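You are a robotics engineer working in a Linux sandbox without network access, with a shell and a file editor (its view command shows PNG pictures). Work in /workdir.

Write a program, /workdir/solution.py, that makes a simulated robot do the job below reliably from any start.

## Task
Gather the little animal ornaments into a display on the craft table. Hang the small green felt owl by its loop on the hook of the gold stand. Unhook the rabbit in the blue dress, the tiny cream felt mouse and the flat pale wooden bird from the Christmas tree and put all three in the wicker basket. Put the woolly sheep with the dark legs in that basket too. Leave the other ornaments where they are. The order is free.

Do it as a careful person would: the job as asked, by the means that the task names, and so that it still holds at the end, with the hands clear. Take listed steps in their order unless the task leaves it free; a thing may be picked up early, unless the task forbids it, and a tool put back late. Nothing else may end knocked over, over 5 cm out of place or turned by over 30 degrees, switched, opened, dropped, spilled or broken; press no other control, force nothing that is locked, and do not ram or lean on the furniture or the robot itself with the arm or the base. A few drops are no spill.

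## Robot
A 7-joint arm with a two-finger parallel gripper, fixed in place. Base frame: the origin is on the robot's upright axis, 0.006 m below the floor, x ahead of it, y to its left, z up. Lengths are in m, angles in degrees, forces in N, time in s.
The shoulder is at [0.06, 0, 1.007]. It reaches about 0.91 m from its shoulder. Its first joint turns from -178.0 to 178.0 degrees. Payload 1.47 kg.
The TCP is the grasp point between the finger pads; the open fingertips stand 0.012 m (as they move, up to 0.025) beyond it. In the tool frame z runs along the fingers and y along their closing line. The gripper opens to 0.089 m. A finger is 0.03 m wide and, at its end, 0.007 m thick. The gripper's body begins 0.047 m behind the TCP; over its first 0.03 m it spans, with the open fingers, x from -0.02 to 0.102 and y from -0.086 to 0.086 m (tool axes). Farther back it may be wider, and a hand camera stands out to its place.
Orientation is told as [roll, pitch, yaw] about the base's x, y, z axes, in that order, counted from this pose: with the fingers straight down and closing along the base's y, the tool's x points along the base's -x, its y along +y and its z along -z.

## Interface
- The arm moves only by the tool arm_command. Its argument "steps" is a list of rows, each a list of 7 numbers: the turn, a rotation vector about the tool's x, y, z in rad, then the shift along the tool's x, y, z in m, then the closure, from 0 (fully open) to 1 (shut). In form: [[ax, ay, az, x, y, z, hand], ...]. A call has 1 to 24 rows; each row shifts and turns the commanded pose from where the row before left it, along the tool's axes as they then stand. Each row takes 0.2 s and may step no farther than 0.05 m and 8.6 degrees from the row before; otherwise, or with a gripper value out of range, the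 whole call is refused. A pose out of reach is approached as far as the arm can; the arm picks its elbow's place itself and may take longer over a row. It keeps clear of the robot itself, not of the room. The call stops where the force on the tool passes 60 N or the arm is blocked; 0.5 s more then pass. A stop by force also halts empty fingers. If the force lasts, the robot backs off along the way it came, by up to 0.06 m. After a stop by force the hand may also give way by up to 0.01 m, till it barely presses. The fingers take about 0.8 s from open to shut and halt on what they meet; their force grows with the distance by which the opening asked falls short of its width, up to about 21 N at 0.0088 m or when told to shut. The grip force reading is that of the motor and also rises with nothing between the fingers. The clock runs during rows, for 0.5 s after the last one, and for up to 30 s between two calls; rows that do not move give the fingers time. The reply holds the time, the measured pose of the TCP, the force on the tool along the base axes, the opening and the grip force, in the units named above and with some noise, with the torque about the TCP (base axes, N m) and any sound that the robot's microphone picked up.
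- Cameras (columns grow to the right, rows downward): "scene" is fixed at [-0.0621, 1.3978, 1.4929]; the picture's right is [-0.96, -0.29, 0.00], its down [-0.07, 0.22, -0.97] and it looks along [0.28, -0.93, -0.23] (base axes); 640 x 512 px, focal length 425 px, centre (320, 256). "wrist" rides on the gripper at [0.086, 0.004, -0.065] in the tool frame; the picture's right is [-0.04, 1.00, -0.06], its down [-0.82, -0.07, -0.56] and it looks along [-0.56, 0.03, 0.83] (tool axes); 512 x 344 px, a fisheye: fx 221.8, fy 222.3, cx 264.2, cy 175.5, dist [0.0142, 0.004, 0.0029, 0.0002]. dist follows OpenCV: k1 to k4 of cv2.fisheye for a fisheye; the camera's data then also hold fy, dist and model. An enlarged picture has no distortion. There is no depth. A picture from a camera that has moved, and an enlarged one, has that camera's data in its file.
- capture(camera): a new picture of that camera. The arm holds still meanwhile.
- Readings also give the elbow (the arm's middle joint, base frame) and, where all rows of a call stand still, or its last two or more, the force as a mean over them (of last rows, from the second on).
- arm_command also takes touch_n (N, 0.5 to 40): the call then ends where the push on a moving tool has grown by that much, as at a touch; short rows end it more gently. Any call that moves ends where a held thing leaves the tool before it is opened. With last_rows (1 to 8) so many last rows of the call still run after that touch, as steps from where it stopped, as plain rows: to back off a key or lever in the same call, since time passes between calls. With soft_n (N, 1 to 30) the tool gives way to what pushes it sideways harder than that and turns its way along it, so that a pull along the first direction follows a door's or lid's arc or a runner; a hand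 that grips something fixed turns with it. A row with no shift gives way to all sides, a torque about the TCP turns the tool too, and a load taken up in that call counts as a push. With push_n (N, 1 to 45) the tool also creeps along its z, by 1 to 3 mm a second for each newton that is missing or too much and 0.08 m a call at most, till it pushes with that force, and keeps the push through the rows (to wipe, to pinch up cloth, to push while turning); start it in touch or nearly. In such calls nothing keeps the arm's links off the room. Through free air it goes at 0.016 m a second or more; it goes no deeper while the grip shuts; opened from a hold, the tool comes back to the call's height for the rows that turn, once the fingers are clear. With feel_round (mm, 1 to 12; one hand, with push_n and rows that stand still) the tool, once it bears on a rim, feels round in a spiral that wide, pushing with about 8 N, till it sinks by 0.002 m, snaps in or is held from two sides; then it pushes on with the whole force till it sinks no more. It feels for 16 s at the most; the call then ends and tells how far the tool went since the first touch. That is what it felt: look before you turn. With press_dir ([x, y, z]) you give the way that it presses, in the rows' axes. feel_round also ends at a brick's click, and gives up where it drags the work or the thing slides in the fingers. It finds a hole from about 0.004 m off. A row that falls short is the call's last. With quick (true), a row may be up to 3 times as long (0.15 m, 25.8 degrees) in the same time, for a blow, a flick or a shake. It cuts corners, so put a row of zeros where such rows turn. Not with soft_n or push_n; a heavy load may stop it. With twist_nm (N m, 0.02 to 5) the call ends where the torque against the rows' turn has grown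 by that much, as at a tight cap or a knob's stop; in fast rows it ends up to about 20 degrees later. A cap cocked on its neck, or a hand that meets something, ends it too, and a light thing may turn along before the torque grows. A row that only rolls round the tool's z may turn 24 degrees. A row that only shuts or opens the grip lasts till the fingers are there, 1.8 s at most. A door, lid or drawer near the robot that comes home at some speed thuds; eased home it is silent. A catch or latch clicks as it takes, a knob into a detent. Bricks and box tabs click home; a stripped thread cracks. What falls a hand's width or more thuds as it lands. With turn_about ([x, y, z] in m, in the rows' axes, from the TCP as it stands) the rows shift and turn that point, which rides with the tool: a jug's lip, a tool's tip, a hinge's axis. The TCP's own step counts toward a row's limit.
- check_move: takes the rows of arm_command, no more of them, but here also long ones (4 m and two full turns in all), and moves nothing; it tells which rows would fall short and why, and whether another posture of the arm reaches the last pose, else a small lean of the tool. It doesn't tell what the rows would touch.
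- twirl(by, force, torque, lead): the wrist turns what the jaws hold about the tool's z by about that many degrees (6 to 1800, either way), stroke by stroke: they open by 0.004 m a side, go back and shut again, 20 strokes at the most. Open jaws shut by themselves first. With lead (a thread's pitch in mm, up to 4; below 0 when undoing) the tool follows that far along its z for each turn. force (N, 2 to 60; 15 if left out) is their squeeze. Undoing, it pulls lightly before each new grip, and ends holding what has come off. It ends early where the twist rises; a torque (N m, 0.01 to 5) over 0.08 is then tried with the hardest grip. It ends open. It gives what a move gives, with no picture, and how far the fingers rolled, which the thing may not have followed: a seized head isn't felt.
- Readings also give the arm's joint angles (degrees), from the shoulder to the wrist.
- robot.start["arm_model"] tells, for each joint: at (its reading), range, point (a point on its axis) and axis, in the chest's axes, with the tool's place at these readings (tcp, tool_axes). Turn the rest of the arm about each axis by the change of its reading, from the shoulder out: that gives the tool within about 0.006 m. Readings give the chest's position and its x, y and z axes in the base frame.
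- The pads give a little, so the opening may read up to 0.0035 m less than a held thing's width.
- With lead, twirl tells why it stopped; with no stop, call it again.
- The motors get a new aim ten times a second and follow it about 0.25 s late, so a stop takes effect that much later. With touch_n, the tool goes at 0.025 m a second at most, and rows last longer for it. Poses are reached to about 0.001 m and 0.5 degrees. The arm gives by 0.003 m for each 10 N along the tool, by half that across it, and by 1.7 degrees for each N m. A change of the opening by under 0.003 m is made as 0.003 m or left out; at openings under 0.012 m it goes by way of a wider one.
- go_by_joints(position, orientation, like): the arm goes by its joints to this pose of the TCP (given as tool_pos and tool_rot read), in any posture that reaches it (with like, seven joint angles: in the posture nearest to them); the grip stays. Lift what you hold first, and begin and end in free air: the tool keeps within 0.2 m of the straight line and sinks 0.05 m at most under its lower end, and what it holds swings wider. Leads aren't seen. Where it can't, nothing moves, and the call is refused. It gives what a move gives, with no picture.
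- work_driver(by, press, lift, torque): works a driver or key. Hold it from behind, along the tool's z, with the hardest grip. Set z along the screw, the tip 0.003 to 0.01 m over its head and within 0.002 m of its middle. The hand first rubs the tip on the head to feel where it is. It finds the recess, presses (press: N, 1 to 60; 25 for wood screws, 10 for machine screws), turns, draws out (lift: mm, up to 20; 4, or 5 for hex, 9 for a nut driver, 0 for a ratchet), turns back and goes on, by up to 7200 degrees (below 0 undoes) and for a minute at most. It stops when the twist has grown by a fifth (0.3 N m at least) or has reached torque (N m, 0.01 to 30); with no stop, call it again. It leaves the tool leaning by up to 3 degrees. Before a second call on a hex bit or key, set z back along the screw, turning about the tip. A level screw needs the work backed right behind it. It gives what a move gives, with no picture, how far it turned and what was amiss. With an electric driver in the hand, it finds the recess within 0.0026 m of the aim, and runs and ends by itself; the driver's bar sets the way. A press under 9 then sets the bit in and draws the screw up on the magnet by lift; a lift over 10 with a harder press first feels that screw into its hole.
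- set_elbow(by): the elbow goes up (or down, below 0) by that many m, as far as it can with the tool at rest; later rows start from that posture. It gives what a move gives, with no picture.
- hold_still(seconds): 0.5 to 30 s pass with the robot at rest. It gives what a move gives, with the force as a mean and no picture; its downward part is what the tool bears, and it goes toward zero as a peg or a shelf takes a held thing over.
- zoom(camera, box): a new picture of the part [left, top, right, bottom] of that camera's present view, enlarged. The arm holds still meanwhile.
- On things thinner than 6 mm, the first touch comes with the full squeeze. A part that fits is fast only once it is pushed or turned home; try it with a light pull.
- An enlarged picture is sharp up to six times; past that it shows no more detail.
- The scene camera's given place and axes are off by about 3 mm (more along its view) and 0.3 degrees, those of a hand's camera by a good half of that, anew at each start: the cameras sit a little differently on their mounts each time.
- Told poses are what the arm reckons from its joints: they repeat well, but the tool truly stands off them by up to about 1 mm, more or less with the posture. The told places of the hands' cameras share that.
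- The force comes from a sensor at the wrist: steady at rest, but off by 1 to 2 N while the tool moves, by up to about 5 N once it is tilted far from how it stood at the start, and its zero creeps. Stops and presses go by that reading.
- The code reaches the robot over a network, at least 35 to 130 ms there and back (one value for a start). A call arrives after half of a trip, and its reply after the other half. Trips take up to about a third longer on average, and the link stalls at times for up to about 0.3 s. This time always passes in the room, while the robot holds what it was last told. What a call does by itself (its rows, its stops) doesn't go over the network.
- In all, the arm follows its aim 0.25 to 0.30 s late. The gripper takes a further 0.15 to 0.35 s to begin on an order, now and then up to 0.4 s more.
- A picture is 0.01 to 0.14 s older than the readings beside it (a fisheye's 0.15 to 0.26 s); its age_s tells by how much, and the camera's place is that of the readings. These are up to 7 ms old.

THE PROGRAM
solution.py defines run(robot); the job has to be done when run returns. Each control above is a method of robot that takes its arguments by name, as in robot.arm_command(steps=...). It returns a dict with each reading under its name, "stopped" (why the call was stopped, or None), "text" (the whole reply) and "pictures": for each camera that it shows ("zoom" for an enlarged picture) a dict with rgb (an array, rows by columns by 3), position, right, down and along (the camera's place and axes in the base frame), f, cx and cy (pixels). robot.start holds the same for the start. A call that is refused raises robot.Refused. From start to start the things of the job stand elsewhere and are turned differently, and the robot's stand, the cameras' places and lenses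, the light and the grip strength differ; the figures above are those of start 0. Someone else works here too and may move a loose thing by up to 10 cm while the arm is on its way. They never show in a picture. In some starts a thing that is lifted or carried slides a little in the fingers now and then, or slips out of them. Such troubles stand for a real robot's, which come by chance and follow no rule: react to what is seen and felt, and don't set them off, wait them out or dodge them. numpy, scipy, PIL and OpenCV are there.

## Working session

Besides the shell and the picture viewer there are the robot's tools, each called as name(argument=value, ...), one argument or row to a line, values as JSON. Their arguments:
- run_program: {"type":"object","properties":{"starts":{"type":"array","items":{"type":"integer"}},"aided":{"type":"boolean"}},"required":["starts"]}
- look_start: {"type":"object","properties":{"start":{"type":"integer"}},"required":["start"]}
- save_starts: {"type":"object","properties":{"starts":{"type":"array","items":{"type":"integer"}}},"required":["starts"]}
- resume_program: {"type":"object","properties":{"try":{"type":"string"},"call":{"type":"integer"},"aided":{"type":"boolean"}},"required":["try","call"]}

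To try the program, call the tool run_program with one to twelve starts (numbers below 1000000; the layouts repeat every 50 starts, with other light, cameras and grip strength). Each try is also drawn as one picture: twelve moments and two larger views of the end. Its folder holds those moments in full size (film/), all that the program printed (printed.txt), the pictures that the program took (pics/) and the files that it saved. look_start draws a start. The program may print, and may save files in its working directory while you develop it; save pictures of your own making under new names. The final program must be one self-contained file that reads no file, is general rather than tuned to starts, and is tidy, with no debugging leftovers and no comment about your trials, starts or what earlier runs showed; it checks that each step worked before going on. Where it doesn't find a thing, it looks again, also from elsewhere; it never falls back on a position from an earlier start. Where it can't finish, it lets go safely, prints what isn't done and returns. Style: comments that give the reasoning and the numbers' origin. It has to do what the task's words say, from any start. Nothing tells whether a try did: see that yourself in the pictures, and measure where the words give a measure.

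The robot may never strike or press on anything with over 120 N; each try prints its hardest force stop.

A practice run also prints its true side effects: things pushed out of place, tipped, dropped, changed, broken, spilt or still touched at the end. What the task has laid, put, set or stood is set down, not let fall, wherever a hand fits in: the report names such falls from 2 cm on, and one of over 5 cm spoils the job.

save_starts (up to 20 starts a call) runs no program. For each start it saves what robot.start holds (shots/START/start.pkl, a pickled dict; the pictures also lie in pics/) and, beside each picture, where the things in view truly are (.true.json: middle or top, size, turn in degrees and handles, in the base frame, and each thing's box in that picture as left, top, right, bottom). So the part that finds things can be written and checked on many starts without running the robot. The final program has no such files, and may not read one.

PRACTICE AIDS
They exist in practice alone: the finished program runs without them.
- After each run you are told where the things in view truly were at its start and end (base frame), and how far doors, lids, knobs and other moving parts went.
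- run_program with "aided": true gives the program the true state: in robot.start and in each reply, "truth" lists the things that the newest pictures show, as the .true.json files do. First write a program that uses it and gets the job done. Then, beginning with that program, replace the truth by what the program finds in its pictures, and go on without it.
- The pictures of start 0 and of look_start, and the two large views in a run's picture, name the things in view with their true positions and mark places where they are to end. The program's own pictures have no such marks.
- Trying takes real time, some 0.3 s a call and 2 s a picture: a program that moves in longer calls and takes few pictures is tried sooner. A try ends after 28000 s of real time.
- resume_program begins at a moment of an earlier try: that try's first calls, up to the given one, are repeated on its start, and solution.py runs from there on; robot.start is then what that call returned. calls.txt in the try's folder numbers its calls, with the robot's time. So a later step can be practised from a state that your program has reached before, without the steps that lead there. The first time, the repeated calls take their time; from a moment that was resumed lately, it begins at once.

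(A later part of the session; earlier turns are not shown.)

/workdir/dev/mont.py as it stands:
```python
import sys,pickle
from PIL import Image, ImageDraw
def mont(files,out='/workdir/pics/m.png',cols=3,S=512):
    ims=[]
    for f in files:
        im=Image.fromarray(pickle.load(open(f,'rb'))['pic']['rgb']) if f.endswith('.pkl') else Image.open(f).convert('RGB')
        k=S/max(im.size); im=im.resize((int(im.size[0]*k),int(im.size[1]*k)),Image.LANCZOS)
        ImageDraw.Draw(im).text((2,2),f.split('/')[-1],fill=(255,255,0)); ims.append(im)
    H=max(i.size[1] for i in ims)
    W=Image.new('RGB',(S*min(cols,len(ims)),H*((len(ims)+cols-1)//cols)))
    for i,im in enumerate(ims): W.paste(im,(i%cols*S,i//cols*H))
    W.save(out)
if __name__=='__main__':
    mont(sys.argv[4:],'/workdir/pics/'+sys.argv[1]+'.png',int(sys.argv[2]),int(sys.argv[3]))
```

```bash
cd /workdir && cat src/c_table.py
```

```text
# ----------------------------------------------------------------------------
# Seeing the things on the table
# ----------------------------------------------------------------------------


class TableView(View):
    """A picture of the table, with its tones told against those of the wood."""

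    def __init__(self, picture):
        super().__init__(picture)
        # The table top is by far the largest bright, warm surface in view; the lowest rows show the hand.
        warmth = blur(self.rgb, 2) @ [1.3, 0, -1]
        warmth[-len(warmth) // 5:] = 0
        tones = self.tones()
        coarseness = np.log(blur(np.abs(tones[..., 0] - blur(tones[..., 0], 1.2)), 2) + 0.002)
        tones = np.dstack([tones, coarseness])
        tones -= np.median(tones[warmth > 0.75 * np.percentile(warmth, 97)], 0)
        self.gold = tones[..., 2]
        # A tint is brightness, redness, yellowness and coarseness, scaled to a like spread on bare wood.
        self.tint = tones * np.float32([0.2, 1, 1, 0.08])
        self.wood = np.abs(blur(self.tint[..., :3], 1)).max(2) < 0.07


def table_places(height, spacing):
    """A level grid over what the arm reaches ahead of it and to its sides."""
    places = grid(np.arange(-0.25, 1.05, spacing), np.arange(-1, 1, spacing), [height])
    return places[np.abs(np.linalg.norm(places[:, :2], axis=1) - 0.66) < 0.39]


def table_height(views):
    """The height at which the wood's grain and outline agree between the views."""
    details = []
    for view in views:
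        bright = cv2.erode(np.uint8(view.tint[..., 0] > -0.07), np.ones((7, 7)))
        detail = (blur(view.tint, 0.7) - blur(view.tint, 3)) * [3, 1, 1, 0]
        details.append(np.clip(detail, -0.02, 0.02) * (bright * (blur(view.wood, 15) > 0.4))[..., None])

    def agreement(height):
        seen = np.array([v.sample(d, table_places(height, 4 * MM)) for v, d in zip(views, details)])
        return (seen.sum(0)**2).sum() / ((seen**2).sum() + 1e-9)

    rough = max(np.arange(0.6, 0.95, 8 * MM), key=agreement)
    return float(max(rough + MM * np.arange(-8, 9), key=agreement))


class Pattern:
    """How a thing looks from above: patches of tint, with a margin of bare wood around them.

    Each patch is (x, y, half length, half width) in mm and a tint. `height` is that of its widest
    outline over the table; `squareness` is 2 for ellipses and more for rounded boxes.
    """

    def __init__(self, patches, height, spacing, squareness=2):
        self.height, self.main_tint = height, np.array(patches[0][1])
        self.middle, self.radius = MM * np.array([*patches[0][0][:2], 0]), MM * min(patches[0][0][2:])
        steps = spacing * np.arange(-30, 31)
        points = grid(steps, steps, [0]) @ turn(UP, 17)  # askew, so no row runs along an edge
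        tints, used = np.zeros((len(points), 4)), np.zeros(len(points), bool)
        for patch, tint in patches:
            offsets, halves = points[:, :2] - MM * np.array(patch[:2]), MM * np.array(patch[2:])
            tints[np.linalg.norm(offsets / halves, squareness, axis=1) < 1] = tint
            used |= np.linalg.norm(offsets / (halves + 3 * spacing), squareness, axis=1) < 1
        self.points = points[used]
        # Tints far outside the pattern's own belong to the floor or the tree, and must not dominate.
        slack = 0.3 * np.ptp(tints, axis=0)
        self.lowest, self.highest = np.float32([tints.min(0) - slack, tints.max(0) + slack])
        self.tints = (tints[used] - tints[used].mean(0)).astype(np.float32)

    def likeness(self, views, positions, rotations):
        """Correlation with the pictures, 1 at best; contrasts as faint as the grain count little."""
        points, values = placed(self.points, positions, rotations), []
        for view in views:
            seen = np.clip(view.sample(view.tint, points), self.lowest, self.highest)
            seen -= seen.mean(1, keepdims=True)
            spread = np.sqrt(((seen**2).mean((1, 2)) + 0.015**2) * (self.tints**2).mean())
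            values.append((seen * self.tints).mean((1, 2)) / spread)
        # The two best views count: the hand or the basket may hide a thing from the others.
        return np.sort(values, 0)[-2:].mean(0)


# Tints as measured against the wood. The animals lie with the knot at the origin and the loop along x.
GREEN_FELT, WING = (0.06, -0.13, -0.02, 0), (0.05, -0.07, -0.04, 0)
WOOL, DARK_FELT = (0.08, -0.10, -0.08, 0), (-0.07, 0, -0.15, 0)
WICKER, GOLD = (-0.03, 0, 0.09, 0.09), (0, -0.05, 0.25, 0)
PATTERNS = {
    "owl": Pattern([((-33, 0, 17.5, 12), GREEN_FELT), ((-11.5, 0, 11, 13.7), GREEN_FELT),
                    ((-31, 13.5, 13, 3), WING), ((-31, -13.5, 13, 3), WING)], 15 * MM, 2.5 * MM),
    "sheep": Pattern([((-17, 4, 16, 23), WOOL), ((-13, 25, 5, 5), WOOL), ((-11, -21, 6, 9), DARK_FELT),
                      ((-41, -6, 9, 3.5), DARK_FELT), ((-41, 16, 9, 3.5), DARK_FELT)], 15 * MM, 3 * MM),
    "basket": Pattern([((0, 0, 134, 97), WICKER)], 88 * MM, 9 * MM, squareness=7),
    "foot": Pattern([((0, 0, 58, 58), GOLD)], 6 * MM, 6 * MM),
}


class Lying:
    """A thing on the table, fitted near a guess at its middle."""

    def __init__(self, views, kind, middle, reach):
        self.kind, pattern = kind, PATTERNS[kind]

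        def pose(rows):
            # The last parameter's sign tells which side is up.
            R = turn(UP, rows[:, 3]) @ turn(X, 180 * (rows[:, 4] < 0))
            return rows[:, :3] - R @ pattern.middle, R

        def score(rows):
            return pattern.likeness(views, *pose(rows))

        # Only several views can tell the height.
        rise = 4 * MM if len(views) > 1 else 0
        rows = np.append(middle, [0, 0]) + grid([0], [0], [0], np.arange(0, 360, 20), [-1, 1])
        rough, _ = climb(score, rows, [reach, reach, rise, 10, 0], rounds=4, samples=150)
        # The first fit may be the wrong way round.
        fits = [climb(score, [*rough[:3], rough[3] + yaw, side], [reach / 2, reach / 2, rise, 5, 0],
                      rounds=5, samples=50) for yaw in (0, 180) for side in (-1, 1)]
        best, self.likeness = max(fits, key=lambda fit: fit[1])
        self.middle, self.yaw, self.origin = best[:3], best[3], pose(best[None])[0][0]


def lying_candidates(views, kind, table, near=None):
    """The likeliest things of a kind on the table, or within a shove of a place on it; best first."""
    pattern = PATTERNS[kind]
    places = table_places(table + pattern.height, max(5 * MM, pattern.radius / 6))
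    if near is not None:
        places = places[np.linalg.norm(level(places - near), axis=1) < 0.14]
    ring = pattern.radius * heading(np.arange(0.0, 360, 30))
    # A cheap first sieve: the right tint in the middle, and mostly wood around it.
    tinted, clear = [], []
    for view in views:
        tint = np.clip(view.tint @ pattern.main_tint / (pattern.main_tint @ pattern.main_tint), 0, 0.6)
        tinted.append(view.sample(tint, places[:, None] + 0.6 * ring[::3]).mean(1))
        clear.append(view.sample(view.wood, places[:, None] + ring * (1.3 + 0.02 / pattern.radius)).mean(1))
    chosen = best_apart(places, np.sort(np.multiply(tinted, clear), 0)[-2:].mean(0), 0.03 + pattern.radius,
                        5 if near is None else 2)
    fits = [Lying(views, kind, places[i], 0.3 * pattern.radius) for i in chosen]
    return sorted(fits, key=lambda fit: -fit.likeness)


# The stand's 6 mm rod from its upturned tip down to the middle of its foot, with the hook along x.
ROD = MM * np.array([(76, 0, 306), (65.5, 0, 298), (-11, 0, 298), (-41, 0, 287), (-48, 0, 183),
                     (-35, 0, 70), (0, 0, 15)])
ROD_THICKNESS = 6 * MM


def rod_score(views, feet, yaws):
    """The share of the stand's upper half that shows as a line yellower than what lies behind it."""
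    points, directions = along_polyline(ROD[:5], 6 * MM)
    R = turn(UP, yaws)
    points, directions = placed(points, feet, R), placed(directions, 0 * feet, R)
    return np.mean([np.tanh(line_contrast(v, v.gold, points, directions, 0.7 * ROD_THICKNESS) / 0.15)
                    .clip(0).mean(1) for v in views], 0)


class Stand:
    """The gold stand, fitted near a guess at its foot."""

    def __init__(self, views, foot):
        def score(rows):
            return rod_score(views, rows[:, :3], rows[:, 3])

        steps = MM * np.arange(-16, 17, 4)
        rows = np.append(foot, 0) + grid(steps, steps, steps[3:-3], np.arange(0, 360, 5))
        best, self.score = climb(score, rows[np.argsort(-score(rows))[:8]], [3 * MM] * 3 + [3])
        self.foot, self.yaw = best[:3], best[3]
        self.out = heading(self.yaw)
        self.tip, self.bend = self.foot + ROD[:2] @ turn(UP, self.yaw).T

    def offset_in(self, view):
        """Where a view from another camera shows the stand, against where it was measured; and how clearly."""
        across = view.axes[:, :2].T

        def score(rows):
            return rod_score([view], self.foot + rows @ across, np.full(len(rows), self.yaw))

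        rows = grid(*[MM * np.arange(-30, 31, 1.5)] * 2)
        best, value = climb(score, rows[np.argmax(score(rows))], [MM, MM], rounds=4)
        return best @ across, value
```

```bash
cd /workdir && cat src/d_owl.py src/e_arm.py
```

```text
# ----------------------------------------------------------------------------
# Seeing the owl's loop in the hand
# ----------------------------------------------------------------------------


class LoopView(View):
    """A picture told in the tool's frame, in which the held owl stands still.

    With an earlier picture from the same fixed camera, only what has changed is kept.
    """

    def __init__(self, picture, position, axes, before=None):
        super().__init__(picture)
        self.eye, self.axes = axes.T @ (self.eye - position), axes.T @ self.axes
        self.marks = self.tones() * [1, 2, 2]
        if before is not None:
            self.marks -= before.tones() * [1, 2, 2]

    def cord(self, points, directions):
        """Evidence (0..1) for a line that differs from both its sides in the same way."""
        aside = CORD * unit(np.cross(points - self.eye, directions) + 1e-9)
        middle, left, right = (self.sample(self.marks, points + k * aside) for k in (0, 1, -1))
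        return np.tanh(np.sqrt(((middle - left) * (middle - right)).sum(-1).clip(0)) / 0.4)


class HeldLoop:
    """The loop's knot and axes in the tool's frame, fitted near where it was last known to be."""

    def __init__(self, views, knot, axes):
        points, directions = along_polyline(LOOP, 3 * MM)

        def pose(rows):
            R = Rotation.from_rotvec(np.radians(rows[:, 3:])).as_matrix() @ axes
            return knot + axes @ LOOP_MIDDLE + rows[:, :3] - R @ LOOP_MIDDLE, R

        def seen(rows):
            knots, R = pose(rows)
            return np.array([view.cord(placed(points, knots, R), placed(directions, 0 * knots, R)).mean(1)
                             for view in views])

        def score(rows):
            # The slight pull to the last known pose settles what the pictures leave open.
            return seen(rows).mean(0) - 0.03 * np.linalg.norm(rows / ([0.01] * 3 + [30] * 3), axis=1)

        steps = MM * np.arange(-15, 15.1, 1.5)
        rows = grid(steps, steps[6:-6], steps, [0], np.arange(-36, 37, 12), [0])
        best, _ = climb(score, rows[np.argsort(-score(rows))[:30]], [1.5 * MM] * 3 + [6] * 3, rounds=14)
        (self.knot,), (self.axes,) = pose(best[None])
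        self.seen = seen(best[None])[:, 0]
        self.change = best[:3] / MM
        self.turned = best[3:]


# ----------------------------------------------------------------------------
# The arm
# ----------------------------------------------------------------------------

SHOULDER = np.array([0.06, 0, 0])  # the first joint's upright axis
FINGERS_DOWN = np.diag([-1.0, 1, -1])  # the pose from which the robot counts roll, pitch and yaw
WIDEST = 0.089
TOUCH = 3.0  # N; the force reading is off by up to 2 N while the tool moves


class Trouble(Exception):
    """A step did not work; the text tells what was seen or felt."""


def polar(degrees, radius, height):
    return SHOULDER + radius * heading(degrees) + height * UP


def azimuth(point):
    return bearing(point - SHOULDER)


def aim(yaw, pitch):
    """Tool axes for fingers that point along a bearing, pitched down, with the camera on top."""
    return turn(UP, yaw) @ turn(Y, pitch) @ np.column_stack([UP, -Y, X])


def fingertips(gap):
    """How far the fingertips stand beyond the TCP: they swing on 55 mm links."""
    return np.sqrt(0.055**2 - (gap / 2 - 0.009)**2) - 0.030


class Arm:
    """Checked moves and aimed pictures."""

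    def __init__(self, robot):
        self.robot, self.closure = robot, 0.0
        self.note(robot.start)
        self.lenses = {name: robot.capture(camera=name)["pictures"][name] for name in ("wrist", "scene")}
        wrist = View(self.lenses["wrist"])
        self.camera = self.axes.T @ (wrist.eye - self.position)
        self.camera_axes = self.axes.T @ wrist.axes

    def note(self, reply):
        self.position = np.array(reply["tool_pos"])
        self.axes = Rotation.from_euler("xyz", reply["tool_rot"], degrees=True).as_matrix() @ FINGERS_DOWN
        self.gap, self.joints = reply["finger_gap"], np.array(reply["joint angles"])
        return reply

    def follow(self, path, axes, step, touch):
        """Go along path(0..1) while turning to the axes. False if a touch ended the move."""
        spin = Rotation.from_matrix(self.axes.T @ axes).as_rotvec()
        longest = max(distance(path(t), path(t + 0.05)) for t in np.arange(0, 0.99, 0.05)) / 0.05
        count = int(np.ceil(max(longest / step, angle_between(self.axes, axes) / 8, 1)))
        rows = []
        for i in range(count):
            now = self.axes @ Rotation.from_rotvec(spin * i / count).as_matrix()
            shift = now.T @ (path((i + 1) / count) - path(i / count))
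            rows.append([*(spin / count).tolist(), *shift.tolist(), self.closure])
        options = {"touch_n": touch} if touch else {}
        for first in range(0, count, 24):
            stopped = self.note(self.robot.arm_command(steps=rows[first:first + 24], **options))["stopped"]
            if stopped and touch and "as much as was asked" in stopped:
                return False
            if stopped:
                raise Trouble(stopped)
        # A pose out of reach does not count as a stop.
        if distance(self.position, path(1)) > 6 * MM or angle_between(self.axes, axes) > 3:
            raise Trouble("the arm fell short of a pose")
        return True

    def move(self, position, axes=None, step=0.04, touch=None):
        """Go in a straight line."""
        start = self.position
        return self.follow(lambda t: start + t * (position - start), self.axes if axes is None else axes,
                           step, touch)

    def feel(self, position, axes=None):
        """Go slowly in a straight line; False if the tool touched something on the way."""
        return self.move(position, axes, step=5 * MM, touch=TOUCH)

    def swing(self, position, axes):
        """Go on an arc about the shoulder, which keeps the wrist away from the robot's body."""
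        start, end = (np.array([azimuth(p), distance(level(p), SHOULDER), p[2]])
                      for p in (self.position, position))
        self.follow(lambda t: polar(*(start + t * (end - start))), axes, 0.04, None)

    def grip(self, gap):
        self.closure = float(np.clip(1 - gap / WIDEST, 0, 1))
        self.note(self.robot.arm_command(steps=[[0] * 6 + [self.closure]] * 3))

    def straighten(self):
        """Bring the elbow up over the shoulder with the tool at rest; long moves let it drift aside."""
        angles = Rotation.from_matrix(self.axes @ FINGERS_DOWN).as_euler("xyz", degrees=True)
        self.note(self.robot.go_by_joints(position=self.position.tolist(), orientation=angles.tolist(),
                                          like=[azimuth(self.position), -5, 0, 85, 0, 100, 0]))

    def place_camera(self, eye, axes):
        self.swing(eye - axes @ self.camera, axes)

    def picture(self, box=None, camera="wrist"):
        if box is None:
            return self.robot.capture(camera=camera)["pictures"][camera]
        return self.robot.zoom(camera=camera, box=[int(edge) for edge in box])["pictures"]["zoom"]

    def close_up(self, point, radius, camera="wrist"):
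        """An enlarged picture of what lies within a radius of a point."""
        lens = View(self.lenses[camera])
        if camera == "wrist":
            lens.eye, lens.axes = self.position + self.axes @ self.camera, self.axes @ self.camera_axes
        half = min(lens.pixels(radius, point), 110)  # wider boxes come out with too little detail
        middle = np.clip(lens.project(point), half, lens.size - half)
        return self.picture([*(middle - half), *(middle + half)], camera)
```

```bash
cd /workdir && cat src/f_job.py dev/tail.py dev/x1.py dev/lg.sh dev/ed.py dev/data.py
```

```text
# ----------------------------------------------------------------------------
# Room in the basket
# ----------------------------------------------------------------------------

BASKET_FLOOR, BASKET_RIM = 6 * MM, 0.10  # over the table

# Each held thing as balls (place along the tool's x, radius) in mm; the last one is its loop.
HELD = {
    "mouse": [(0, 10), (20, 7), (42, 15)],
    "bird": [(-5, 22), (31, 16)],
    "rabbit": [(-35, 10), (-5, 21), (20, 17), (50, 12), (70, 9), (100, 16)],
    "sheep": [(-22, 15), (0, 22), (32, 15)],
}


def basket_clearance(points):
    """How far points (in the basket's frame) are from its sloping wall, taken a few percent small."""
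    halves = [0.095, 0.060] + np.clip(points[..., 2:] / BASKET_RIM, 0, 1) * [0.022, 0.020]
    corner = 0.025
    beyond = np.abs(points[..., :2]) - halves + corner
    inside = corner - np.linalg.norm(beyond.clip(0), axis=-1) - beyond.max(-1).clip(None, 0)
    return np.maximum(inside, points[..., 2] - BASKET_RIM)


def hand_outline(gap):
    """Corners of the fingers, knuckles, body and camera in the tool's frame."""
    knuckles = 0.055 + 0.35 * gap
    return np.vstack([grid([-0.015, 0.015], [-gap / 2 - 0.01, gap / 2 + 0.01], [0.025]),
                      grid([-0.02, 0.02], [-knuckles, knuckles], [-0.03, -0.055, -0.077]),
                      grid([-0.04, 0.04], [-0.06, 0.06], [-0.07]),
                      grid([0.05, 0.075, 0.102], [-0.035, 0.035], [-0.047, -0.077])])


def free_spot(basket, table, taken, kind, gap):
    """The tool pose that lays a thing on the basket's floor, clear of the wall and of what is taken."""
    rows = grid(np.arange(-0.07, 0.071, 0.01), np.arange(-0.04, 0.041, 0.01), [0, 90, 180, 270], [0, 12])
    # The wrist rolls freely for a good quarter turn to either side.
    rows = rows[np.abs(wrap(basket.yaw + rows[:, 2] - azimuth(basket.middle))) <= 100]
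    axes = aim(rows[:, 2], 90 - rows[:, 3])
    places = rows[:, :3] * [1, 1, 0] + (BASKET_FLOOR + fingertips(gap)) * UP
    offsets, radii = MM * np.array(HELD[kind]).T
    balls = placed(np.outer(offsets, X) + [0, 0, 0.008], places, axes)
    hand = placed(hand_outline(gap), places, axes)
    room = np.minimum(basket_clearance(hand).min(1), (basket_clearance(balls) - radii).min(1) + 4 * MM)
    covered = np.linalg.norm(balls[:, :, None, :2] - taken[:, :2], axis=-1) < radii[:, None] + 8 * MM
    # Room for the hand comes first. Small things go outward, to leave the middle to the long rabbit.
    merit = (np.minimum(room, 0.012) / MM - 0.15 * covered.any(1).sum(1) - 0.05 * rows[:, 3]
             + np.abs(balls[:, :-1, :2].mean(1)) @ [10, 40])
    best, R = np.argmax(merit), turn(UP, basket.yaw)
    return level(basket.middle) + table * UP + R @ places[best], R @ axes[best]


def taken_floor(view, basket, table):
    """The points of the basket's floor (in its frame) where something less yellow than wicker lies."""
    points = grid(np.arange(-0.1, 0.101, 5 * MM), np.arange(-0.065, 0.066, 5 * MM), [BASKET_FLOOR + 0.012])
    gold = view.sample(blur(view.gold, 1.5),
                       level(basket.middle) + table * UP + points @ turn(UP, basket.yaw).T)
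    return points[gold < 0.2 * np.median(gold)]


# ----------------------------------------------------------------------------
# The job
# ----------------------------------------------------------------------------

# Free air between the robot and the work: over the stand's top, and short of the tree's twigs.
TABLE_HUB = polar(40, 0.42, 1.22)
GATE = polar(30, 0.36, 1.5)
TREE_RADIUS = 0.31

# Where the pads take each hanging ornament (under its knot), and how far they open for it.
TREE_GRIPS = {"mouse": (25 * MM, 0.045), "bird": (14 * MM, 0.055), "rabbit": (83 * MM, 0.075)}


class Job:
    def __init__(self, robot):
        self.arm = Arm(robot)
        self.at_tree = False
        self.table = None  # its height
        self.table_views, self.tree_views = [], []

    # Getting about

    def unwind(self):
        """From the start pose to the hub, rolling the wrist toward the middle of its range."""
        arm = self.arm
        way = -np.sign(arm.joints[6])
        arm.move(arm.position + 0.3 * (TABLE_HUB - arm.position), arm.axes @ turn(UP, 20 * way))
        arm.move(TABLE_HUB, arm.axes @ turn(UP, 90 * way))

    def to_table(self):
        arm = self.arm
        if self.at_tree:
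            arm.swing(polar(azimuth(arm.position), TREE_RADIUS, 1.5), aim(azimuth(arm.position), 0))
            arm.swing(GATE, aim(azimuth(GATE), 10))
        arm.swing(TABLE_HUB, aim(azimuth(TABLE_HUB), 90))
        self.at_tree = False
        arm.straighten()

    def to_tree(self, degrees):
        self.to_table()
        self.arm.swing(GATE, aim(azimuth(GATE), 10))
        self.at_tree = True
        self.arm.swing(polar(degrees, TREE_RADIUS, 1.52), aim(degrees, 0))

    # Finding things on the table

    def survey_table(self):
        self.to_table()
        self.arm.swing(TABLE_HUB, aim(azimuth(TABLE_HUB), 60))
        view, places = TableView(self.arm.picture()), table_places(0.75, 0.01)
        bare = view.sample(blur(view.wood, 4), places) > 0.9
        if bare.sum() < 100:
            raise Trouble("no table was seen")
        # Start at the table's right end, beyond which the tree stands.
        end = np.percentile([azimuth(place) for place in places[bare]], 1)
        self.table_views = []
        for degrees, radius, height in ((40, 0.47, 1.25), (30, 0.35, 1.15), (15, 0.47, 1.25), (5, 0.35, 1.15)):
            self.arm.swing(polar(end + degrees, radius, height), aim(end + degrees, 60))
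            self.table_views.append(TableView(self.arm.picture()))
        self.table = self.table or table_height(self.table_views)

    def find(self, kind, look):
        """What look(place) makes of the likeliest places of a thing, surveying the table anew if need be."""
        for again in (False, True):
            if again or not self.table_views:
                self.survey_table()
            for candidate in lying_candidates(self.table_views, kind, self.table)[:2]:
                found = look(candidate.middle)
                if found:
                    return found
        raise Trouble(f"no {kind} was seen on the table")

    def look_down(self, kind, place):
        """An animal lying near a place, seen from two sides."""
        views = []
        for aside in (0.07, -0.04):
            self.arm.place_camera(place + 0.22 * UP + aside * heading(azimuth(place) + 90),
                                  aim(azimuth(place), 90))
            views.append(TableView(self.arm.close_up(place, 0.1)))
        best = lying_candidates(views, kind, self.table, place)[0]
        return best if best.likeness > 0.62 else None

    def look_at_basket(self, place):
        for _ in range(3):
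            # From straight above, the outline is the rim. The hand leans aside, out of the way.
            self.arm.place_camera(level(place) + (self.table + 0.35) * UP,
                                  aim(azimuth(place), 75) @ turn(X, 30))
            view = TableView(self.arm.picture())
            basket = lying_candidates([view], "basket", self.table, place)[0]
            if distance(level(basket.middle), level(place)) < 0.03:
                return (basket, taken_floor(view, basket, self.table)) if basket.likeness > 0.45 else None
            if basket.likeness < 0.25:
                return None
            place = basket.middle
        return None

    def look_at_stand(self, foot):
        views, out = [], azimuth(foot)
        top = level(foot) + (self.table + ROD[1, 2]) * UP
        for aside, up in ((-0.04, 0.15), (0.05, 0.22), (0.14, 0.15)):
            self.arm.place_camera(top - 0.2 * heading(out) + aside * heading(out + 90) + up * UP, aim(out, 45))
            views.append(TableView(self.arm.close_up(top, 0.13)))
        stand = Stand(views, level(foot) + self.table * UP)
        return stand if stand.score > 0.7 else None

    # Taking and laying down

    def pick_up(self, kind):
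        arm = self.arm
        arm.closure = 0.0
        thing = self.find(kind, lambda place: self.look_down(kind, place))
        yaw = thing.yaw
        if abs(wrap(yaw - azimuth(thing.middle) + 80)) > 90:
            yaw += 180
            thing.origin = 2 * (thing.origin + 0.025 * heading(yaw)) - thing.origin if kind == "owl" else thing.origin
        place = thing.origin - 0.026 * heading(yaw) if kind == "owl" else thing.middle
        opening = {"owl": 0.055, "sheep": 0.078}[kind]
        floor = level(place) + (self.table + fingertips(opening)) * UP
        arm.closure = 1 - opening / WIDEST
        arm.move(floor + 0.11 * UP, aim(yaw, 90))
        arm.close_up(place, 0.08)
        if arm.feel(floor - 0.025 * UP):
            raise Trouble("the fingers did not meet the table")
        self.table = arm.position[2] - fingertips(opening)
        arm.move(arm.position + (fingertips(0.02) - fingertips(opening) + 2 * MM) * UP)
        self.owl_in_hand = arm.axes.T @ (level(thing.origin) + (self.table + 0.015) * UP - arm.position)
        arm.grip(0)
        arm.move(arm.position + 0.04 * UP, step=0.01)
        arm.move(arm.position + 0.14 * UP)
        if arm.gap < 3 * MM:
            raise Trouble("the fingers shut on nothing")

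    def lay_in_basket(self, kind):
        arm = self.arm
        basket, taken = self.find("basket", self.look_at_basket)
        opening = {"mouse": 0.028, "bird": 0.022, "rabbit": 0.052, "sheep": 0.062}[kind]
        place, axes = free_spot(basket, self.table, taken, kind, opening)
        arm.move(place + 0.18 * UP, axes)
        arm.move(place + 0.11 * UP)
        arm.feel(place - 0.004 * UP)
        print("laid", kind, arm.position - place)
        arm.picture()
        arm.grip(opening)
        arm.move(place + 0.05 * UP, step=0.01)
        arm.move(place + 0.18 * UP)
        self.look_at_basket(basket.middle)

    # The tree

    def survey_tree(self):
        arm, degrees = self.arm, -30.0
        self.to_tree(degrees)
        for _ in range(3):
            seen = foliage_bearing(View(arm.picture()))
            if seen is None:
                raise Trouble("no tree was seen")
            degrees = seen
            arm.swing(polar(degrees, TREE_RADIUS, 1.52), aim(degrees, 0))
        self.tree_views = []
        for aside, height in ((0.0, 1.54), (-0.06, 1.48), (-0.12, 1.56), (-0.17, 1.5)):
            arm.swing(polar(degrees, 0.29, height) + aside * heading(degrees + 90), aim(degrees - 150 * aside - 8, 0))
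            self.tree_views.append(TreeView(arm.picture([140, 0, 390, 250])))
        self.pale = pale_places(self.tree_views, polar(degrees - 5, 0.56, 1.52))

    def unhook(self, kind):
        arm = self.arm
        arm.closure = 0.0
        if not self.tree_views:
            self.survey_tree()
            guess = hanging_candidates(self.tree_views, self.pale, kind)[0]
        else:
            guess = hanging_candidates(self.tree_views, self.pale, kind)[0]
            self.to_tree(azimuth(guess.knot))
        out, views = azimuth(guess.knot), []
        depth, opening = TREE_GRIPS[kind]
        for aside, up in ((0.04, 0.0), (-0.03, 0.06), (-0.1, 0.0)):
            arm.place_camera(guess.knot - 0.18 * heading(out) + aside * heading(out + 90) + up * UP,
                             aim(out - 120 * aside, 0))
            views.append(TreeView(arm.close_up(guess.knot + (0.005 - 0.6 * depth) * UP, 0.045 + 0.6 * depth)))
        thing = Hanging(views, kind, guess.knot, 8 * MM)
        yaw = out + np.clip(wrap(thing.loop_yaw - out, 180), -40, 40)
        if kind == "bird":
            yaw += 0.4 * wrap(thing.plate_yaw + 90 - yaw, 180)
        axes = aim(yaw, 0)
        place = thing.knot - depth * UP - 8 * MM * heading(yaw)
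        arm.closure = 1 - opening / WIDEST
        arm.move(place - 0.09 * heading(yaw), axes)
        arm.picture()
        arm.feel(place)
        print("short", kind, arm.position - place)
        arm.picture()
        arm.grip(0)
        twig = heading(out + 180 + wrap(thing.loop_yaw - out, 180))
        arm.feel(arm.position + 0.012 * UP)
        arm.feel(arm.position + 0.05 * twig)
        arm.picture()
        arm.feel(arm.position - 0.05 * heading(yaw))
        if arm.gap < 2 * MM:
            raise Trouble("the fingers shut on nothing")
        self.to_table()

    def hang_owl(self):
        arm = self.arm
        self.pick_up("owl")
        self.to_table()
        stand = self.find("foot", self.look_at_stand)
        out = azimuth(stand.tip)
        yaw = out + wrap(stand.yaw + 90 - out, 180)
        backdrop = TableView(arm.close_up(stand.tip, 0.08, "scene"))
        offset, clarity = stand.offset_in(backdrop)
        print("scene", offset, clarity)
        knot, axes = self.owl_in_hand, np.column_stack([Y, UP, X])

        def measure():
            views = [LoopView(arm.close_up(stand.tip, 0.08, "scene"), arm.position + offset, arm.axes, backdrop),
                     LoopView(arm.close_up(arm.position + arm.axes @ (knot + axes @ LOOP_MIDDLE), 0.028),
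                              arm.position, arm.axes)]
            loop = HeldLoop(views, knot, axes)
            return loop.knot, loop.axes

        def holding(point, height):
            """The tool pose in which the upright loop has the point so high over its knot."""
            R = aim(yaw, 0) @ Rotation.align_vectors([X], [axes[:, 2]])[0].as_matrix()
            return point - height * UP - R @ knot, R

        place, R = holding(stand.tip + 0.03 * stand.out, 17 * MM)
        arm.swing(polar(out, distance(level(place), SHOULDER) - 0.15, place[2] + 0.2), aim(out, 30))
        arm.swing(polar(out, distance(level(place), SHOULDER) - 0.15, place[2]), aim(out, 0))
        arm.move(place - 0.08 * heading(yaw), R)
        arm.move(place, step=0.02)
        knot, axes = measure()
        arm.feel(*holding(stand.tip + 0.02 * stand.out, 18 * MM))
        knot, axes = measure()
        arm.feel(*holding(stand.tip + 0.004 * stand.out, 18 * MM))
        arm.feel(*holding(stand.bend, 16 * MM))
        arm.feel(*holding(stand.bend - 0.015 * stand.out, 18 * MM))
        knot, axes = measure()
        arm.feel(*holding(stand.bend - 0.015 * stand.out, 29 * MM))
        measure()
        for gap in (0.022, 0.028, 0.034, 0.055):
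            arm.grip(gap)
        arm.move(arm.position - 0.08 * heading(yaw), step=0.01)
        for _ in range(2):
            arm.close_up(stand.bend - 0.02 * stand.out - 0.04 * UP, 0.09)
            owl, hook = _T["felt owl ornament"], _T["display stand hook"]
            print("owl", turn(UP, hook["yaw"] - 90).T @ (np.array(owl["centre"]) - hook["top"]), wrap(owl["yaw"] - hook["yaw"] - 90, 180), owl.get("tilt"))
            arm.robot.hold_still(seconds=5)
        arm.move(arm.position - 0.05 * heading(yaw))
        arm.swing(polar(out, distance(level(place), SHOULDER) - 0.15, place[2]), aim(out, 0))
        arm.swing(polar(out, distance(level(place), SHOULDER) - 0.15, place[2] + 0.2), aim(out, 30))
        self.to_table()


def run(robot):
    job = Job(robot)
    job.unwind()
    job.pick_up("sheep")
    job.lay_in_basket("sheep")
    job.hang_owl()
    for kind in ("mouse", "bird", "rabbit"):
        job.unhook(kind)
        job.lay_in_basket(kind)
    job.to_table()


# ---- development only ----
import sys as _sys, pickle as _pickle, traceback as _tb
np.set_printoptions(precision=3, suppress=True, linewidth=200)
_T = {}
_NAMES = dict(owl='felt owl ornament', sheep='felt sheep ornament', basket='wicker basket', foot='ornament display stand', mouse='felt mouse ornament', rabbit='felt rabbit ornament', bird='wooden bird ornament')
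class _Spy:
    def __init__(s, robot):
        s.r = robot; s.start = robot.start; s.Refused = robot.Refused; s.n = 0; s.see(robot.start)
    def see(s, r):
        t = r.get('truth')
        for x in (t['things'] if isinstance(t, dict) else t or []): _T[x['name']] = x
    def __getattr__(s, name):
        def call(**kw):
            s.n += 1
            st = [f for f in _tb.extract_stack() if f.name not in ('call', 'follow', 'move', 'feel', 'swing', 'grip', 'picture', 'close_up', 'place_camera', '<lambda>', '<dictcomp>', '<listcomp>')][-1]
            r = getattr(s.r, name)(**kw); s.see(r)
            if name in ('capture', 'zoom'):
                pic = r['pictures']['zoom' if name == 'zoom' else kw['camera']]
                _pickle.dump(dict(pic=pic, truth=_T, p=r.get('tool_pos'), rot=r.get('tool_rot'), gap=r.get('finger_gap')), open(f"{s.n:03d}_{st.name}_{kw['camera'][0]}.pkl", 'wb'))
            else:
                extra = [l for l in r['text'].split('\n') if l.split(':')[0] not in ('t', 'tool_pos', 'tool_rot', 'ft_force', 'ft_torque', 'finger_gap', 'grip_force', 'joint angles', 'elbow', 'chest position', 'chest axes', 'mean force', "joints allow a turn about the tool's z of")]
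                _log(s.n, f'{st.name}:{st.lineno}', 't%.0f' % r['t'], np.array(r['tool_pos']), np.array(r['joint angles']).round().astype(int), np.array(r['ft_force']).round(1), r['finger_gap'], *[e.replace('the force on the tool changed by as much as was asked', 'TOUCH') for e in extra])
            return r
        return call
def _log(*a): _print(*a, file=_LOG)
_print = print
def print(*a): _log('PRINT', *a); _print(*a)
def _watch(cls):
    init = cls.__init__
    def wrapped(self, *a, **k):
        init(self, *a, **k)
        if not any(f.name.endswith('_candidates') for f in _tb.extract_stack()): _show(self)
    cls.__init__ = wrapped
def _show(f): _log('   FIT', type(f).__name__, *[f'{k}={round(float(v), 2) if isinstance(v, (float, np.floating)) else v}' for k, v in vars(f).items() if np.size(v) <= 3 and not isinstance(v, list)])
for _n in ('Hanging', 'Lying', 'Stand', 'HeldLoop'):
    if _n in globals(): _watch(globals()[_n])
def _cands(fn):
    def wrapped_candidates(*a, **k):
        c = fn(*a, **k)
        for f in c[:2]: _show(f)
        return c
    return wrapped_candidates
lying_candidates = _cands(lying_candidates); hanging_candidates = _cands(hanging_candidates)
_run = run
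def run(robot):
    global _LOG
    _LOG = open('log.txt', 'w', buffering=1)
    try: _run(_Spy(robot))
    except Exception: _log(_tb.format_exc()); _print(_tb.format_exc()[-300:])

def print(*a): _log('PRINT', *a)
def _run(robot):
    job = Job(robot); job.unwind(); job.hang_owl()
sed -e 's/; the commanded pose now lies.*//' -e 's/stopped in row/row/' -e 's/  */ /g' /workdir/runs/$1/log.txt | grep -v '^ [ F]*\(File\|~\|self\|\^\)'
def sub(f,*pairs):
    p='/workdir/src/'+f+'.py';s=open(p).read()
    for a,b in zip(pairs[::2],pairs[1::2]):
        assert s.count(a)==1,(s.count(a),a)
        s=s.replace(a,b)
    open(p,'w').write(s)
import glob,pickle,sys,time
for f in sorted(glob.glob('/workdir/src/*.py')): exec(compile(open(f).read(),f,'exec'))
from PIL import Image
np.set_printoptions(precision=2,suppress=True,linewidth=200)
RUNS=sorted(glob.glob('/workdir/runs/008_start*'))+[f'/workdir/runs/007_start{s}' for s in (3,5,19)]
def load(r,n): return View(pickle.load(open(f'{r}/{n}.pkl','rb'))['pic'])
def truth(r):
    T=pickle.load(open(f'{r}/bird2.pkl','rb'))['truth'];rb=T['felt rabbit ornament']
    return T,np.array(rb['centre']),turn(UP,rb['yaw']+90)
def tile(ims,cols,name='m'):
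    ims=[np.clip(i if i.ndim==3 else np.dstack([i]*3),0,255).astype(np.uint8) for i in ims]
    h=max(i.shape[0] for i in ims);w=max(i.shape[1] for i in ims)
    W=np.zeros((h*((len(ims)+cols-1)//cols),w*cols,3),np.uint8)
    for k,i in enumerate(ims): W[k//cols*h:k//cols*h+i.shape[0],k%cols*w:k%cols*w+i.shape[1]]=i
    Image.fromarray(W).save(f'/workdir/pics/{name}.png')
```

```bash
cd /workdir && ls runs | tr '\n' ' '; sh dev/lg.sh 017_start64 | tail -48; ls runs/017_start64 runs/017_start64/pics
```

```text
003_start0 004_start0 005_start1 006_start0 007_start10 007_start19 007_start3 007_start5 008_start10 008_start102 008_start12 008_start14 008_start15 008_start21 008_start25 008_start26 008_start4 008_start51 008_start8 008_start9 009_start14 009_start50 010_start14 010_start50 011_start10 011_start14 011_start21 011_start53 012_start14 013_start10 014_start14 015_start14 016_start14 017_start1 017_start11 017_start2 017_start4 017_start5 017_start6 017_start64 017_start7 017_start8 017_start9  FIT Lying kind=owl likeness=0.69 middle=[0.569 0.024 0.768] yaw=84.72 origin=[0.572 0.056 0.768]
 FIT Lying kind=owl likeness=0.63 middle=[0.444 0.003 0.766] yaw=0.73 origin=[0.477 0.003 0.766]
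17 look_down:791 t24 [0.477 0.089 0.919] [ 36 -5 -24 131 -2 54 12] [ 0. -0.2 -0.3] 0.0888
19 look_down:791 t25 [ 0.482 -0.02 0.919] [ 28 -7 -30 132 -4 54 -2] [-0.3 0.1 -0.1] 0.0888
 FIT Lying kind=owl likeness=0.76 middle=[0.571 0.039 0.768] yaw=265.36 origin=[0.568 0.006 0.768]
 FIT Lying kind=owl likeness=0.66 middle=[0.46 0.001 0.769] yaw=177.39 origin=[0.427 0.002 0.769]
21 pick_up:834 t29 [0.571 0.032 0.879] [ 35 16 -33 115 11 52 90] [ 0.2 -0.1 -0.1] 0.0547
23 pick_up:836 t34 [0.571 0.032 0.775] [ 30 28 -28 118 20 39 84] [ 0.2 -0.8 0.9] 0.0552 row 24: TOUCH
24 pick_up:839 t35 [0.57 0.032 0.78 ] [ 30 27 -28 118 20 39 84] [ 0. -0.1 0. ] 0.0547
25 pick_up:841 t37 [0.57 0.032 0.78 ] [ 30 27 -28 118 20 39 84] [-0.5 0. 1. ] 0.0173
26 pick_up:842 t39 [0.571 0.033 0.821] [ 32 22 -30 117 16 44 87] [-0.1 0.1 -0.1] 0.0177
27 pick_up:843 t40 [0.57 0.033 0.96 ] [ 35 10 -33 108 6 64 94] [ 0.1 0.1 -0.2] 0.0177
28 to_table:749 t44 [0.38 0.27 1.219] [ 52 -4 -11 79 -1 105 1] [ 0.1 -0.1 -0.2] 0.0177
29 straighten:634 t46 [0.379 0.271 1.219] [ 52 -4 -11 80 -1 105 1] [-0.1 0. -0.3] 0.0177
 FIT Lying kind=foot likeness=0.81 middle=[ 0.784 -0.023 0.773] yaw=138.83 origin=[ 0.784 -0.023 0.773]
 FIT Lying kind=foot likeness=0.42 middle=[0.721 0.147 0.742] yaw=9.24 origin=[0.721 0.147 0.742]
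30 look_at_stand:815 t50 [ 0.569 -0.057 1.09 ] [ 26 -24 -32 138 -24 20 12] [ 0.5 0.2 -0.5] 0.0177
32 look_at_stand:815 t52 [0.571 0.035 1.16 ] [ 28 -24 -20 127 -25 33 24] [ 0.2 0.4 -1. ] 0.0177
34 look_at_stand:815 t53 [0.575 0.124 1.089] [ 23 -17 -8 132 -36 25 44] [ 0.5 0.4 -0.9] 0.0177
 FIT Stand score=0.89 foot=[ 0.79 -0.025 0.755] yaw=72.16 out=[0.306 0.952 0. ] tip=[0.813 0.047 1.061] bend=[0.81 0.037 1.053]
PRINT scene [ 0.003 0.008 -0.03 ] 0.6216115951538086
37 hang_owl:941 t56 [0.664 0.037 1.219] [ 30 -10 -26 117 -15 13 11] [ 0.7 0.3 -0.9] 0.0177
38 hang_owl:942 t58 [0.664 0.039 1.019] [-36 36 48 135 2 -72 -26] [ 1.3 -0.1 -0.6] 0.0177
39 hang_owl:943 t59 [0.735 0.103 1.018] [ -5 53 43 98 35 -80 -48] [ 0.6 -0.1 -0.5] 0.0177
40 hang_owl:944 t61 [0.812 0.081 1.019] [ -2 61 40 77 34 -68 -54] [ 0.6 -0.4 -0.8] 0.0177
 FIT HeldLoop knot=[0.031 0.002 0.033] seen=[0.457 0.855] change=[ 1.961 1.067 10.636] turned=[-0.171 37.613 -0.876]
43 hang_owl:946 t64 [0.777 0.082 1.039] [ 3 58 54 39 93 -64 -120] [ 0.1 0.3 -1.1] 0.0177
 FIT HeldLoop knot=[0.014 0.002 0.022] seen=[0.232 0.872] change=[-13.502 -0.035 -0.282] turned=[ 0.205 -35.626 -1.121]
46 hang_owl:948 t66 [0.793 0.06 1.03 ] [ -6 54 39 87 36 -68 -49] [ 0.6 -0.1 -0.9] 0.0177
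47 hang_owl:949 t68 [0.789 0.045 1.025] [ -8 53 38 90 34 -68 -46] [ 0.6 -0.1 -0.8] 0.0177
48 hang_owl:950 t69 [0.785 0.034 1.022] [-10 52 38 94 32 -68 -44] [ 0.8 0. -1.1] 0.0177
 FIT HeldLoop knot=[0.027 0.002 0.006] seen=[0.539 0.727] change=[11.388 0.479 -9.27 ] turned=[ -1.895 -23.636 1.377]
51 hang_owl:952 t71 [0.786 0.032 1.021] [-10 52 38 93 31 -69 -44] [ 0.7 -0.3 -0.8] 0.0173 row 2: TOUCH
 FIT HeldLoop knot=[0.027 0. 0.003] seen=[0.483 0.754] change=[ 0.343 -1.536 -3.253] turned=[ 0.783 -0.872 -0.422]
54 hang_owl:955 t73 [0.786 0.033 1.022] [-10 52 38 93 31 -69 -44] [ 0.7 -0.2 -0.8] 0.0221 heard: thud
55 hang_owl:955 t75 [0.786 0.032 1.021] [-10 52 38 93 31 -69 -44] [ 0.5 -0.3 -0.5] 0.0281
56 hang_owl:955 t76 [0.786 0.033 1.021] [-10 52 38 93 31 -69 -44] [ 0.6 -0.4 -0.7] 0.034
57 hang_owl:955 t78 [0.786 0.033 1.022] [-10 52 38 93 31 -69 -44] [ 0.5 -0.2 -0.7] 0.0547
58 hang_owl:956 t81 [0.709 0.056 1.021] [-13 45 42 112 34 -79 -39] [ 0.3 -0.4 -0.7] 0.0547
PRINT owl [ 0.056 0.099 -0.289] 18.0 84
60 hang_owl:961 t86 [0.709 0.056 1.021] [-13 45 42 112 34 -79 -39] [ 0.6 -0.1 -0.7] 0.0547
PRINT owl [ 0.056 0.099 -0.289] 18.0 84
62 hang_owl:961 t92 [0.709 0.056 1.021] [-13 45 42 112 34 -79 -39] [ 0.5 0. -0.7] 0.0547
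63 hang_owl:962 t93 [0.662 0.072 1.022] [-13 41 44 121 37 -85 -36] [ 0.8 -0.2 -0.8] 0.0547
64 hang_owl:963 t94 [0.665 0.038 1.018] [-32 34 42 135 1 -72 -22] [ 1.1 0. -0.5] 0.0547
65 hang_owl:964 t97 [0.665 0.037 1.218] [ 23 -10 -19 116 -10 13 7] [ 1. 0.2 -0.2] 0.0547
66 to_table:749 t100 [0.38 0.269 1.219] [ 38 -4 2 79 0 105 0] [ 0.1 -0.1 -0.3] 0.0547
67 straighten:634 t101 [0.38 0.269 1.22 ] [ 38 -4 2 79 0 105 0] [-0.1 0. -0.2] 0.0547
runs/017_start64:
001___init___w.pkl
002___init___s.pkl
008_survey_table_w.pkl
010_survey_table_w.pkl
012_survey_table_w.pkl
014_survey_table_w.pkl
016_survey_table_w.pkl
018_look_down_w.pkl
020_look_down_w.pkl
022_pick_up_w.pkl
031_look_at_stand_w.pkl
033_look_at_stand_w.pkl
035_look_at_stand_w.pkl
036_hang_owl_s.pkl
041_measure_s.pkl
042_measure_w.pkl
044_measure_s.pkl
045_measure_w.pkl
049_measure_s.pkl
050_measure_w.pkl
052_measure_s.pkl
053_measure_w.pkl
059_hang_owl_w.pkl
061_hang_owl_w.pkl
calls.txt
film
film.png
log.txt
pics
printed.txt
solution.py

runs/017_start64/pics:
000_scene.json
000_scene.png
000_wrist.json
000_wrist.png
001_wrist.json
001_wrist.png
002_scene.json
002_scene.png
009_wrist.json
009_wrist.png
011_wrist.json
011_wrist.png
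014_wrist.json
014_wrist.png
016_wrist.json
016_wrist.png
018_wrist.json
018_wrist.png
021_zoom.json
021_zoom.png
023_zoom.json
023_zoom.png
025_zoom.json
025_zoom.png
038_zoom.json
038_zoom.png
041_zoom.json
041_zoom.png
043_zoom.json
043_zoom.png
044_zoom.json
044_zoom.png
050_zoom.json
050_zoom.png
051_zoom.json
051_zoom.png
054_zoom.json
054_zoom.png
055_zoom.json
055_zoom.png
060_zoom.json
060_zoom.png
061_zoom.json
061_zoom.png
063_zoom.json
063_zoom.png
064_zoom.json
064_zoom.png
072_zoom.json
072_zoom.png
075_zoom.json
075_zoom.png
```

```bash
cd /workdir && sh dev/lg.sh 017_start2 | tail -22; ls runs/017_start2 runs/017_start2/pics runs/017_start2/film; cat runs/017_start2/printed.txt | tail -20
```

```text
13 survey_table:772 t14 [0.397 0.33 1.251] [ 51 -19 -5 100 -2 69 2] [-0.4 0. -0.2] 0.0888
15 survey_table:772 t16 [0.349 0.198 1.149] [ 45 -48 -6 137 -8 61 7] [-0.2 0.3 -0.1] 0.0888
 FIT Lying kind=owl likeness=0.72 middle=[0.371 0.338 0.784] yaw=310.47 origin=[0.393 0.313 0.784]
 FIT Lying kind=owl likeness=0.68 middle=[0.317 0.22 0.78 ] yaw=38.41 origin=[0.343 0.241 0.78 ]
17 look_down:791 t23 [0.262 0.32 0.936] [ 55 -15 2 138 1 57 10] [ 0. -0.1 0. ] 0.0888
19 look_down:791 t25 [0.343 0.246 0.934] [ 48 -16 -7 139 -2 57 -5] [ 0. -0.2 0.2] 0.0888
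 FIT Lying kind=owl likeness=0.68 middle=[0.383 0.328 0.78 ] yaw=135.75 origin=[0.36 0.351 0.78 ]
 FIT Lying kind=owl likeness=0.66 middle=[0.331 0.231 0.783] yaw=224.35 origin=[0.307 0.208 0.783]
21 pick_up:834 t29 [0.378 0.333 0.89 ] [ 44 4 2 126 0 50 91] [-0.2 -0.3 0.1] 0.0548
23 pick_up:836 t34 [0.377 0.334 0.79 ] [ 47 15 -1 130 0 34 91] [-0.6 -1. 1.5] 0.0548 row 23: TOUCH
24 pick_up:839 t35 [0.377 0.334 0.795] [ 47 14 -1 130 0 35 91] [ 0.1 -0.2 -0.1] 0.0548
25 pick_up:841 t37 [0.377 0.334 0.795] [ 47 14 -1 130 0 35 91] [0.4 0.1 0.5] 0.0158
26 pick_up:842 t38 [0.377 0.334 0.835] [ 47 10 -1 129 0 42 91] [ 0.1 0.1 -0.1] 0.0158
27 pick_up:843 t40 [0.376 0.334 0.974] [ 46 -2 0 118 0 64 91] [ 0.1 -0.2 -0.3] 0.0158
28 to_table:749 t42 [0.381 0.277 1.191] [45 -6 -4 86 0 99 11] [ 0. -0.1 0. ] 0.0 heard: thud row 10: the held thing left the tool; the commanded pose is now the measured one
Traceback (most recent call last):
<run_path>.Trouble: row 10: the held thing left the tool; the commanded pose is now the measured one

runs/017_start2:
001___init___w.pkl
002___init___s.pkl
008_survey_table_w.pkl
010_survey_table_w.pkl
012_survey_table_w.pkl
014_survey_table_w.pkl
016_survey_table_w.pkl
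018_look_down_w.pkl
020_look_down_w.pkl
022_pick_up_w.pkl
calls.txt
film
film.png
log.txt
pics
printed.txt
solution.py

runs/017_start2/film:
00_0s.png
01_0s.png
02_0s.png
03_6s.png
04_12s.png
05_23s.png
06_23s.png
07_29s.png
08_34s.png
09_40s.png
10_40s.png
11_42s.png

runs/017_start2/pics:
000_scene.json
000_scene.png
000_wrist.json
000_wrist.png
001_wrist.json
001_wrist.png
002_scene.json
002_scene.png
009_wrist.json
009_wrist.png
011_wrist.json
011_wrist.png
014_wrist.json
014_wrist.png
016_wrist.json
016_wrist.png
018_wrist.json
018_wrist.png
021_zoom.json
021_zoom.png
023_zoom.json
023_zoom.png
026_zoom.json
026_zoom.png
 * (end - start))), axes, 0.04, None)
    ~~~~~~~~~~~^^^^^^^^^^^^^^^^^^^^^^^^^^^^^^^^^^^^^^^^^^^^^^^^^^^^^^^^^^^^^^^^^
  File "solution.py", line 605, in follow
    raise Trouble(stopped)
<run_path>.Trouble: stopped in row 10: the held thing left the tool; the commanded pose is now the measured one
```

View /workdir/start0/pics/000_scene.png

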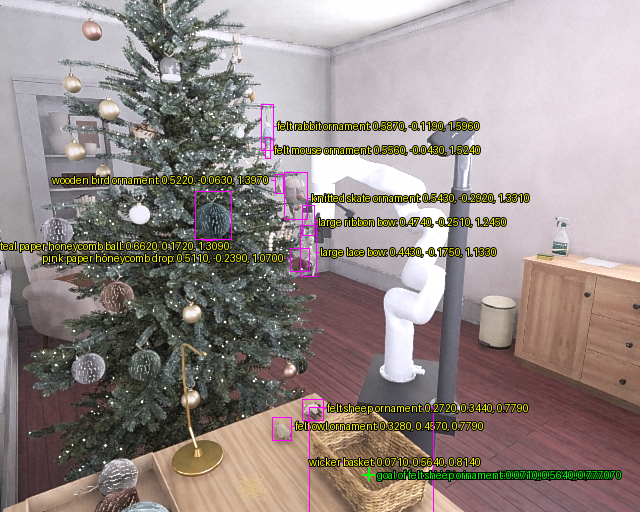

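```bash
cd /workdir && python3 dev/mont.py m 3 520 runs/017_start64/pics/044_zoom.png runs/017_start64/pics/050_zoom.png runs/017_start64/pics/051_zoom.png runs/017_start64/pics/060_zoom.png runs/017_start64/pics/061_zoom.png runs/017_start64/pics/063_zoom.png
```

```text
(no output)
```

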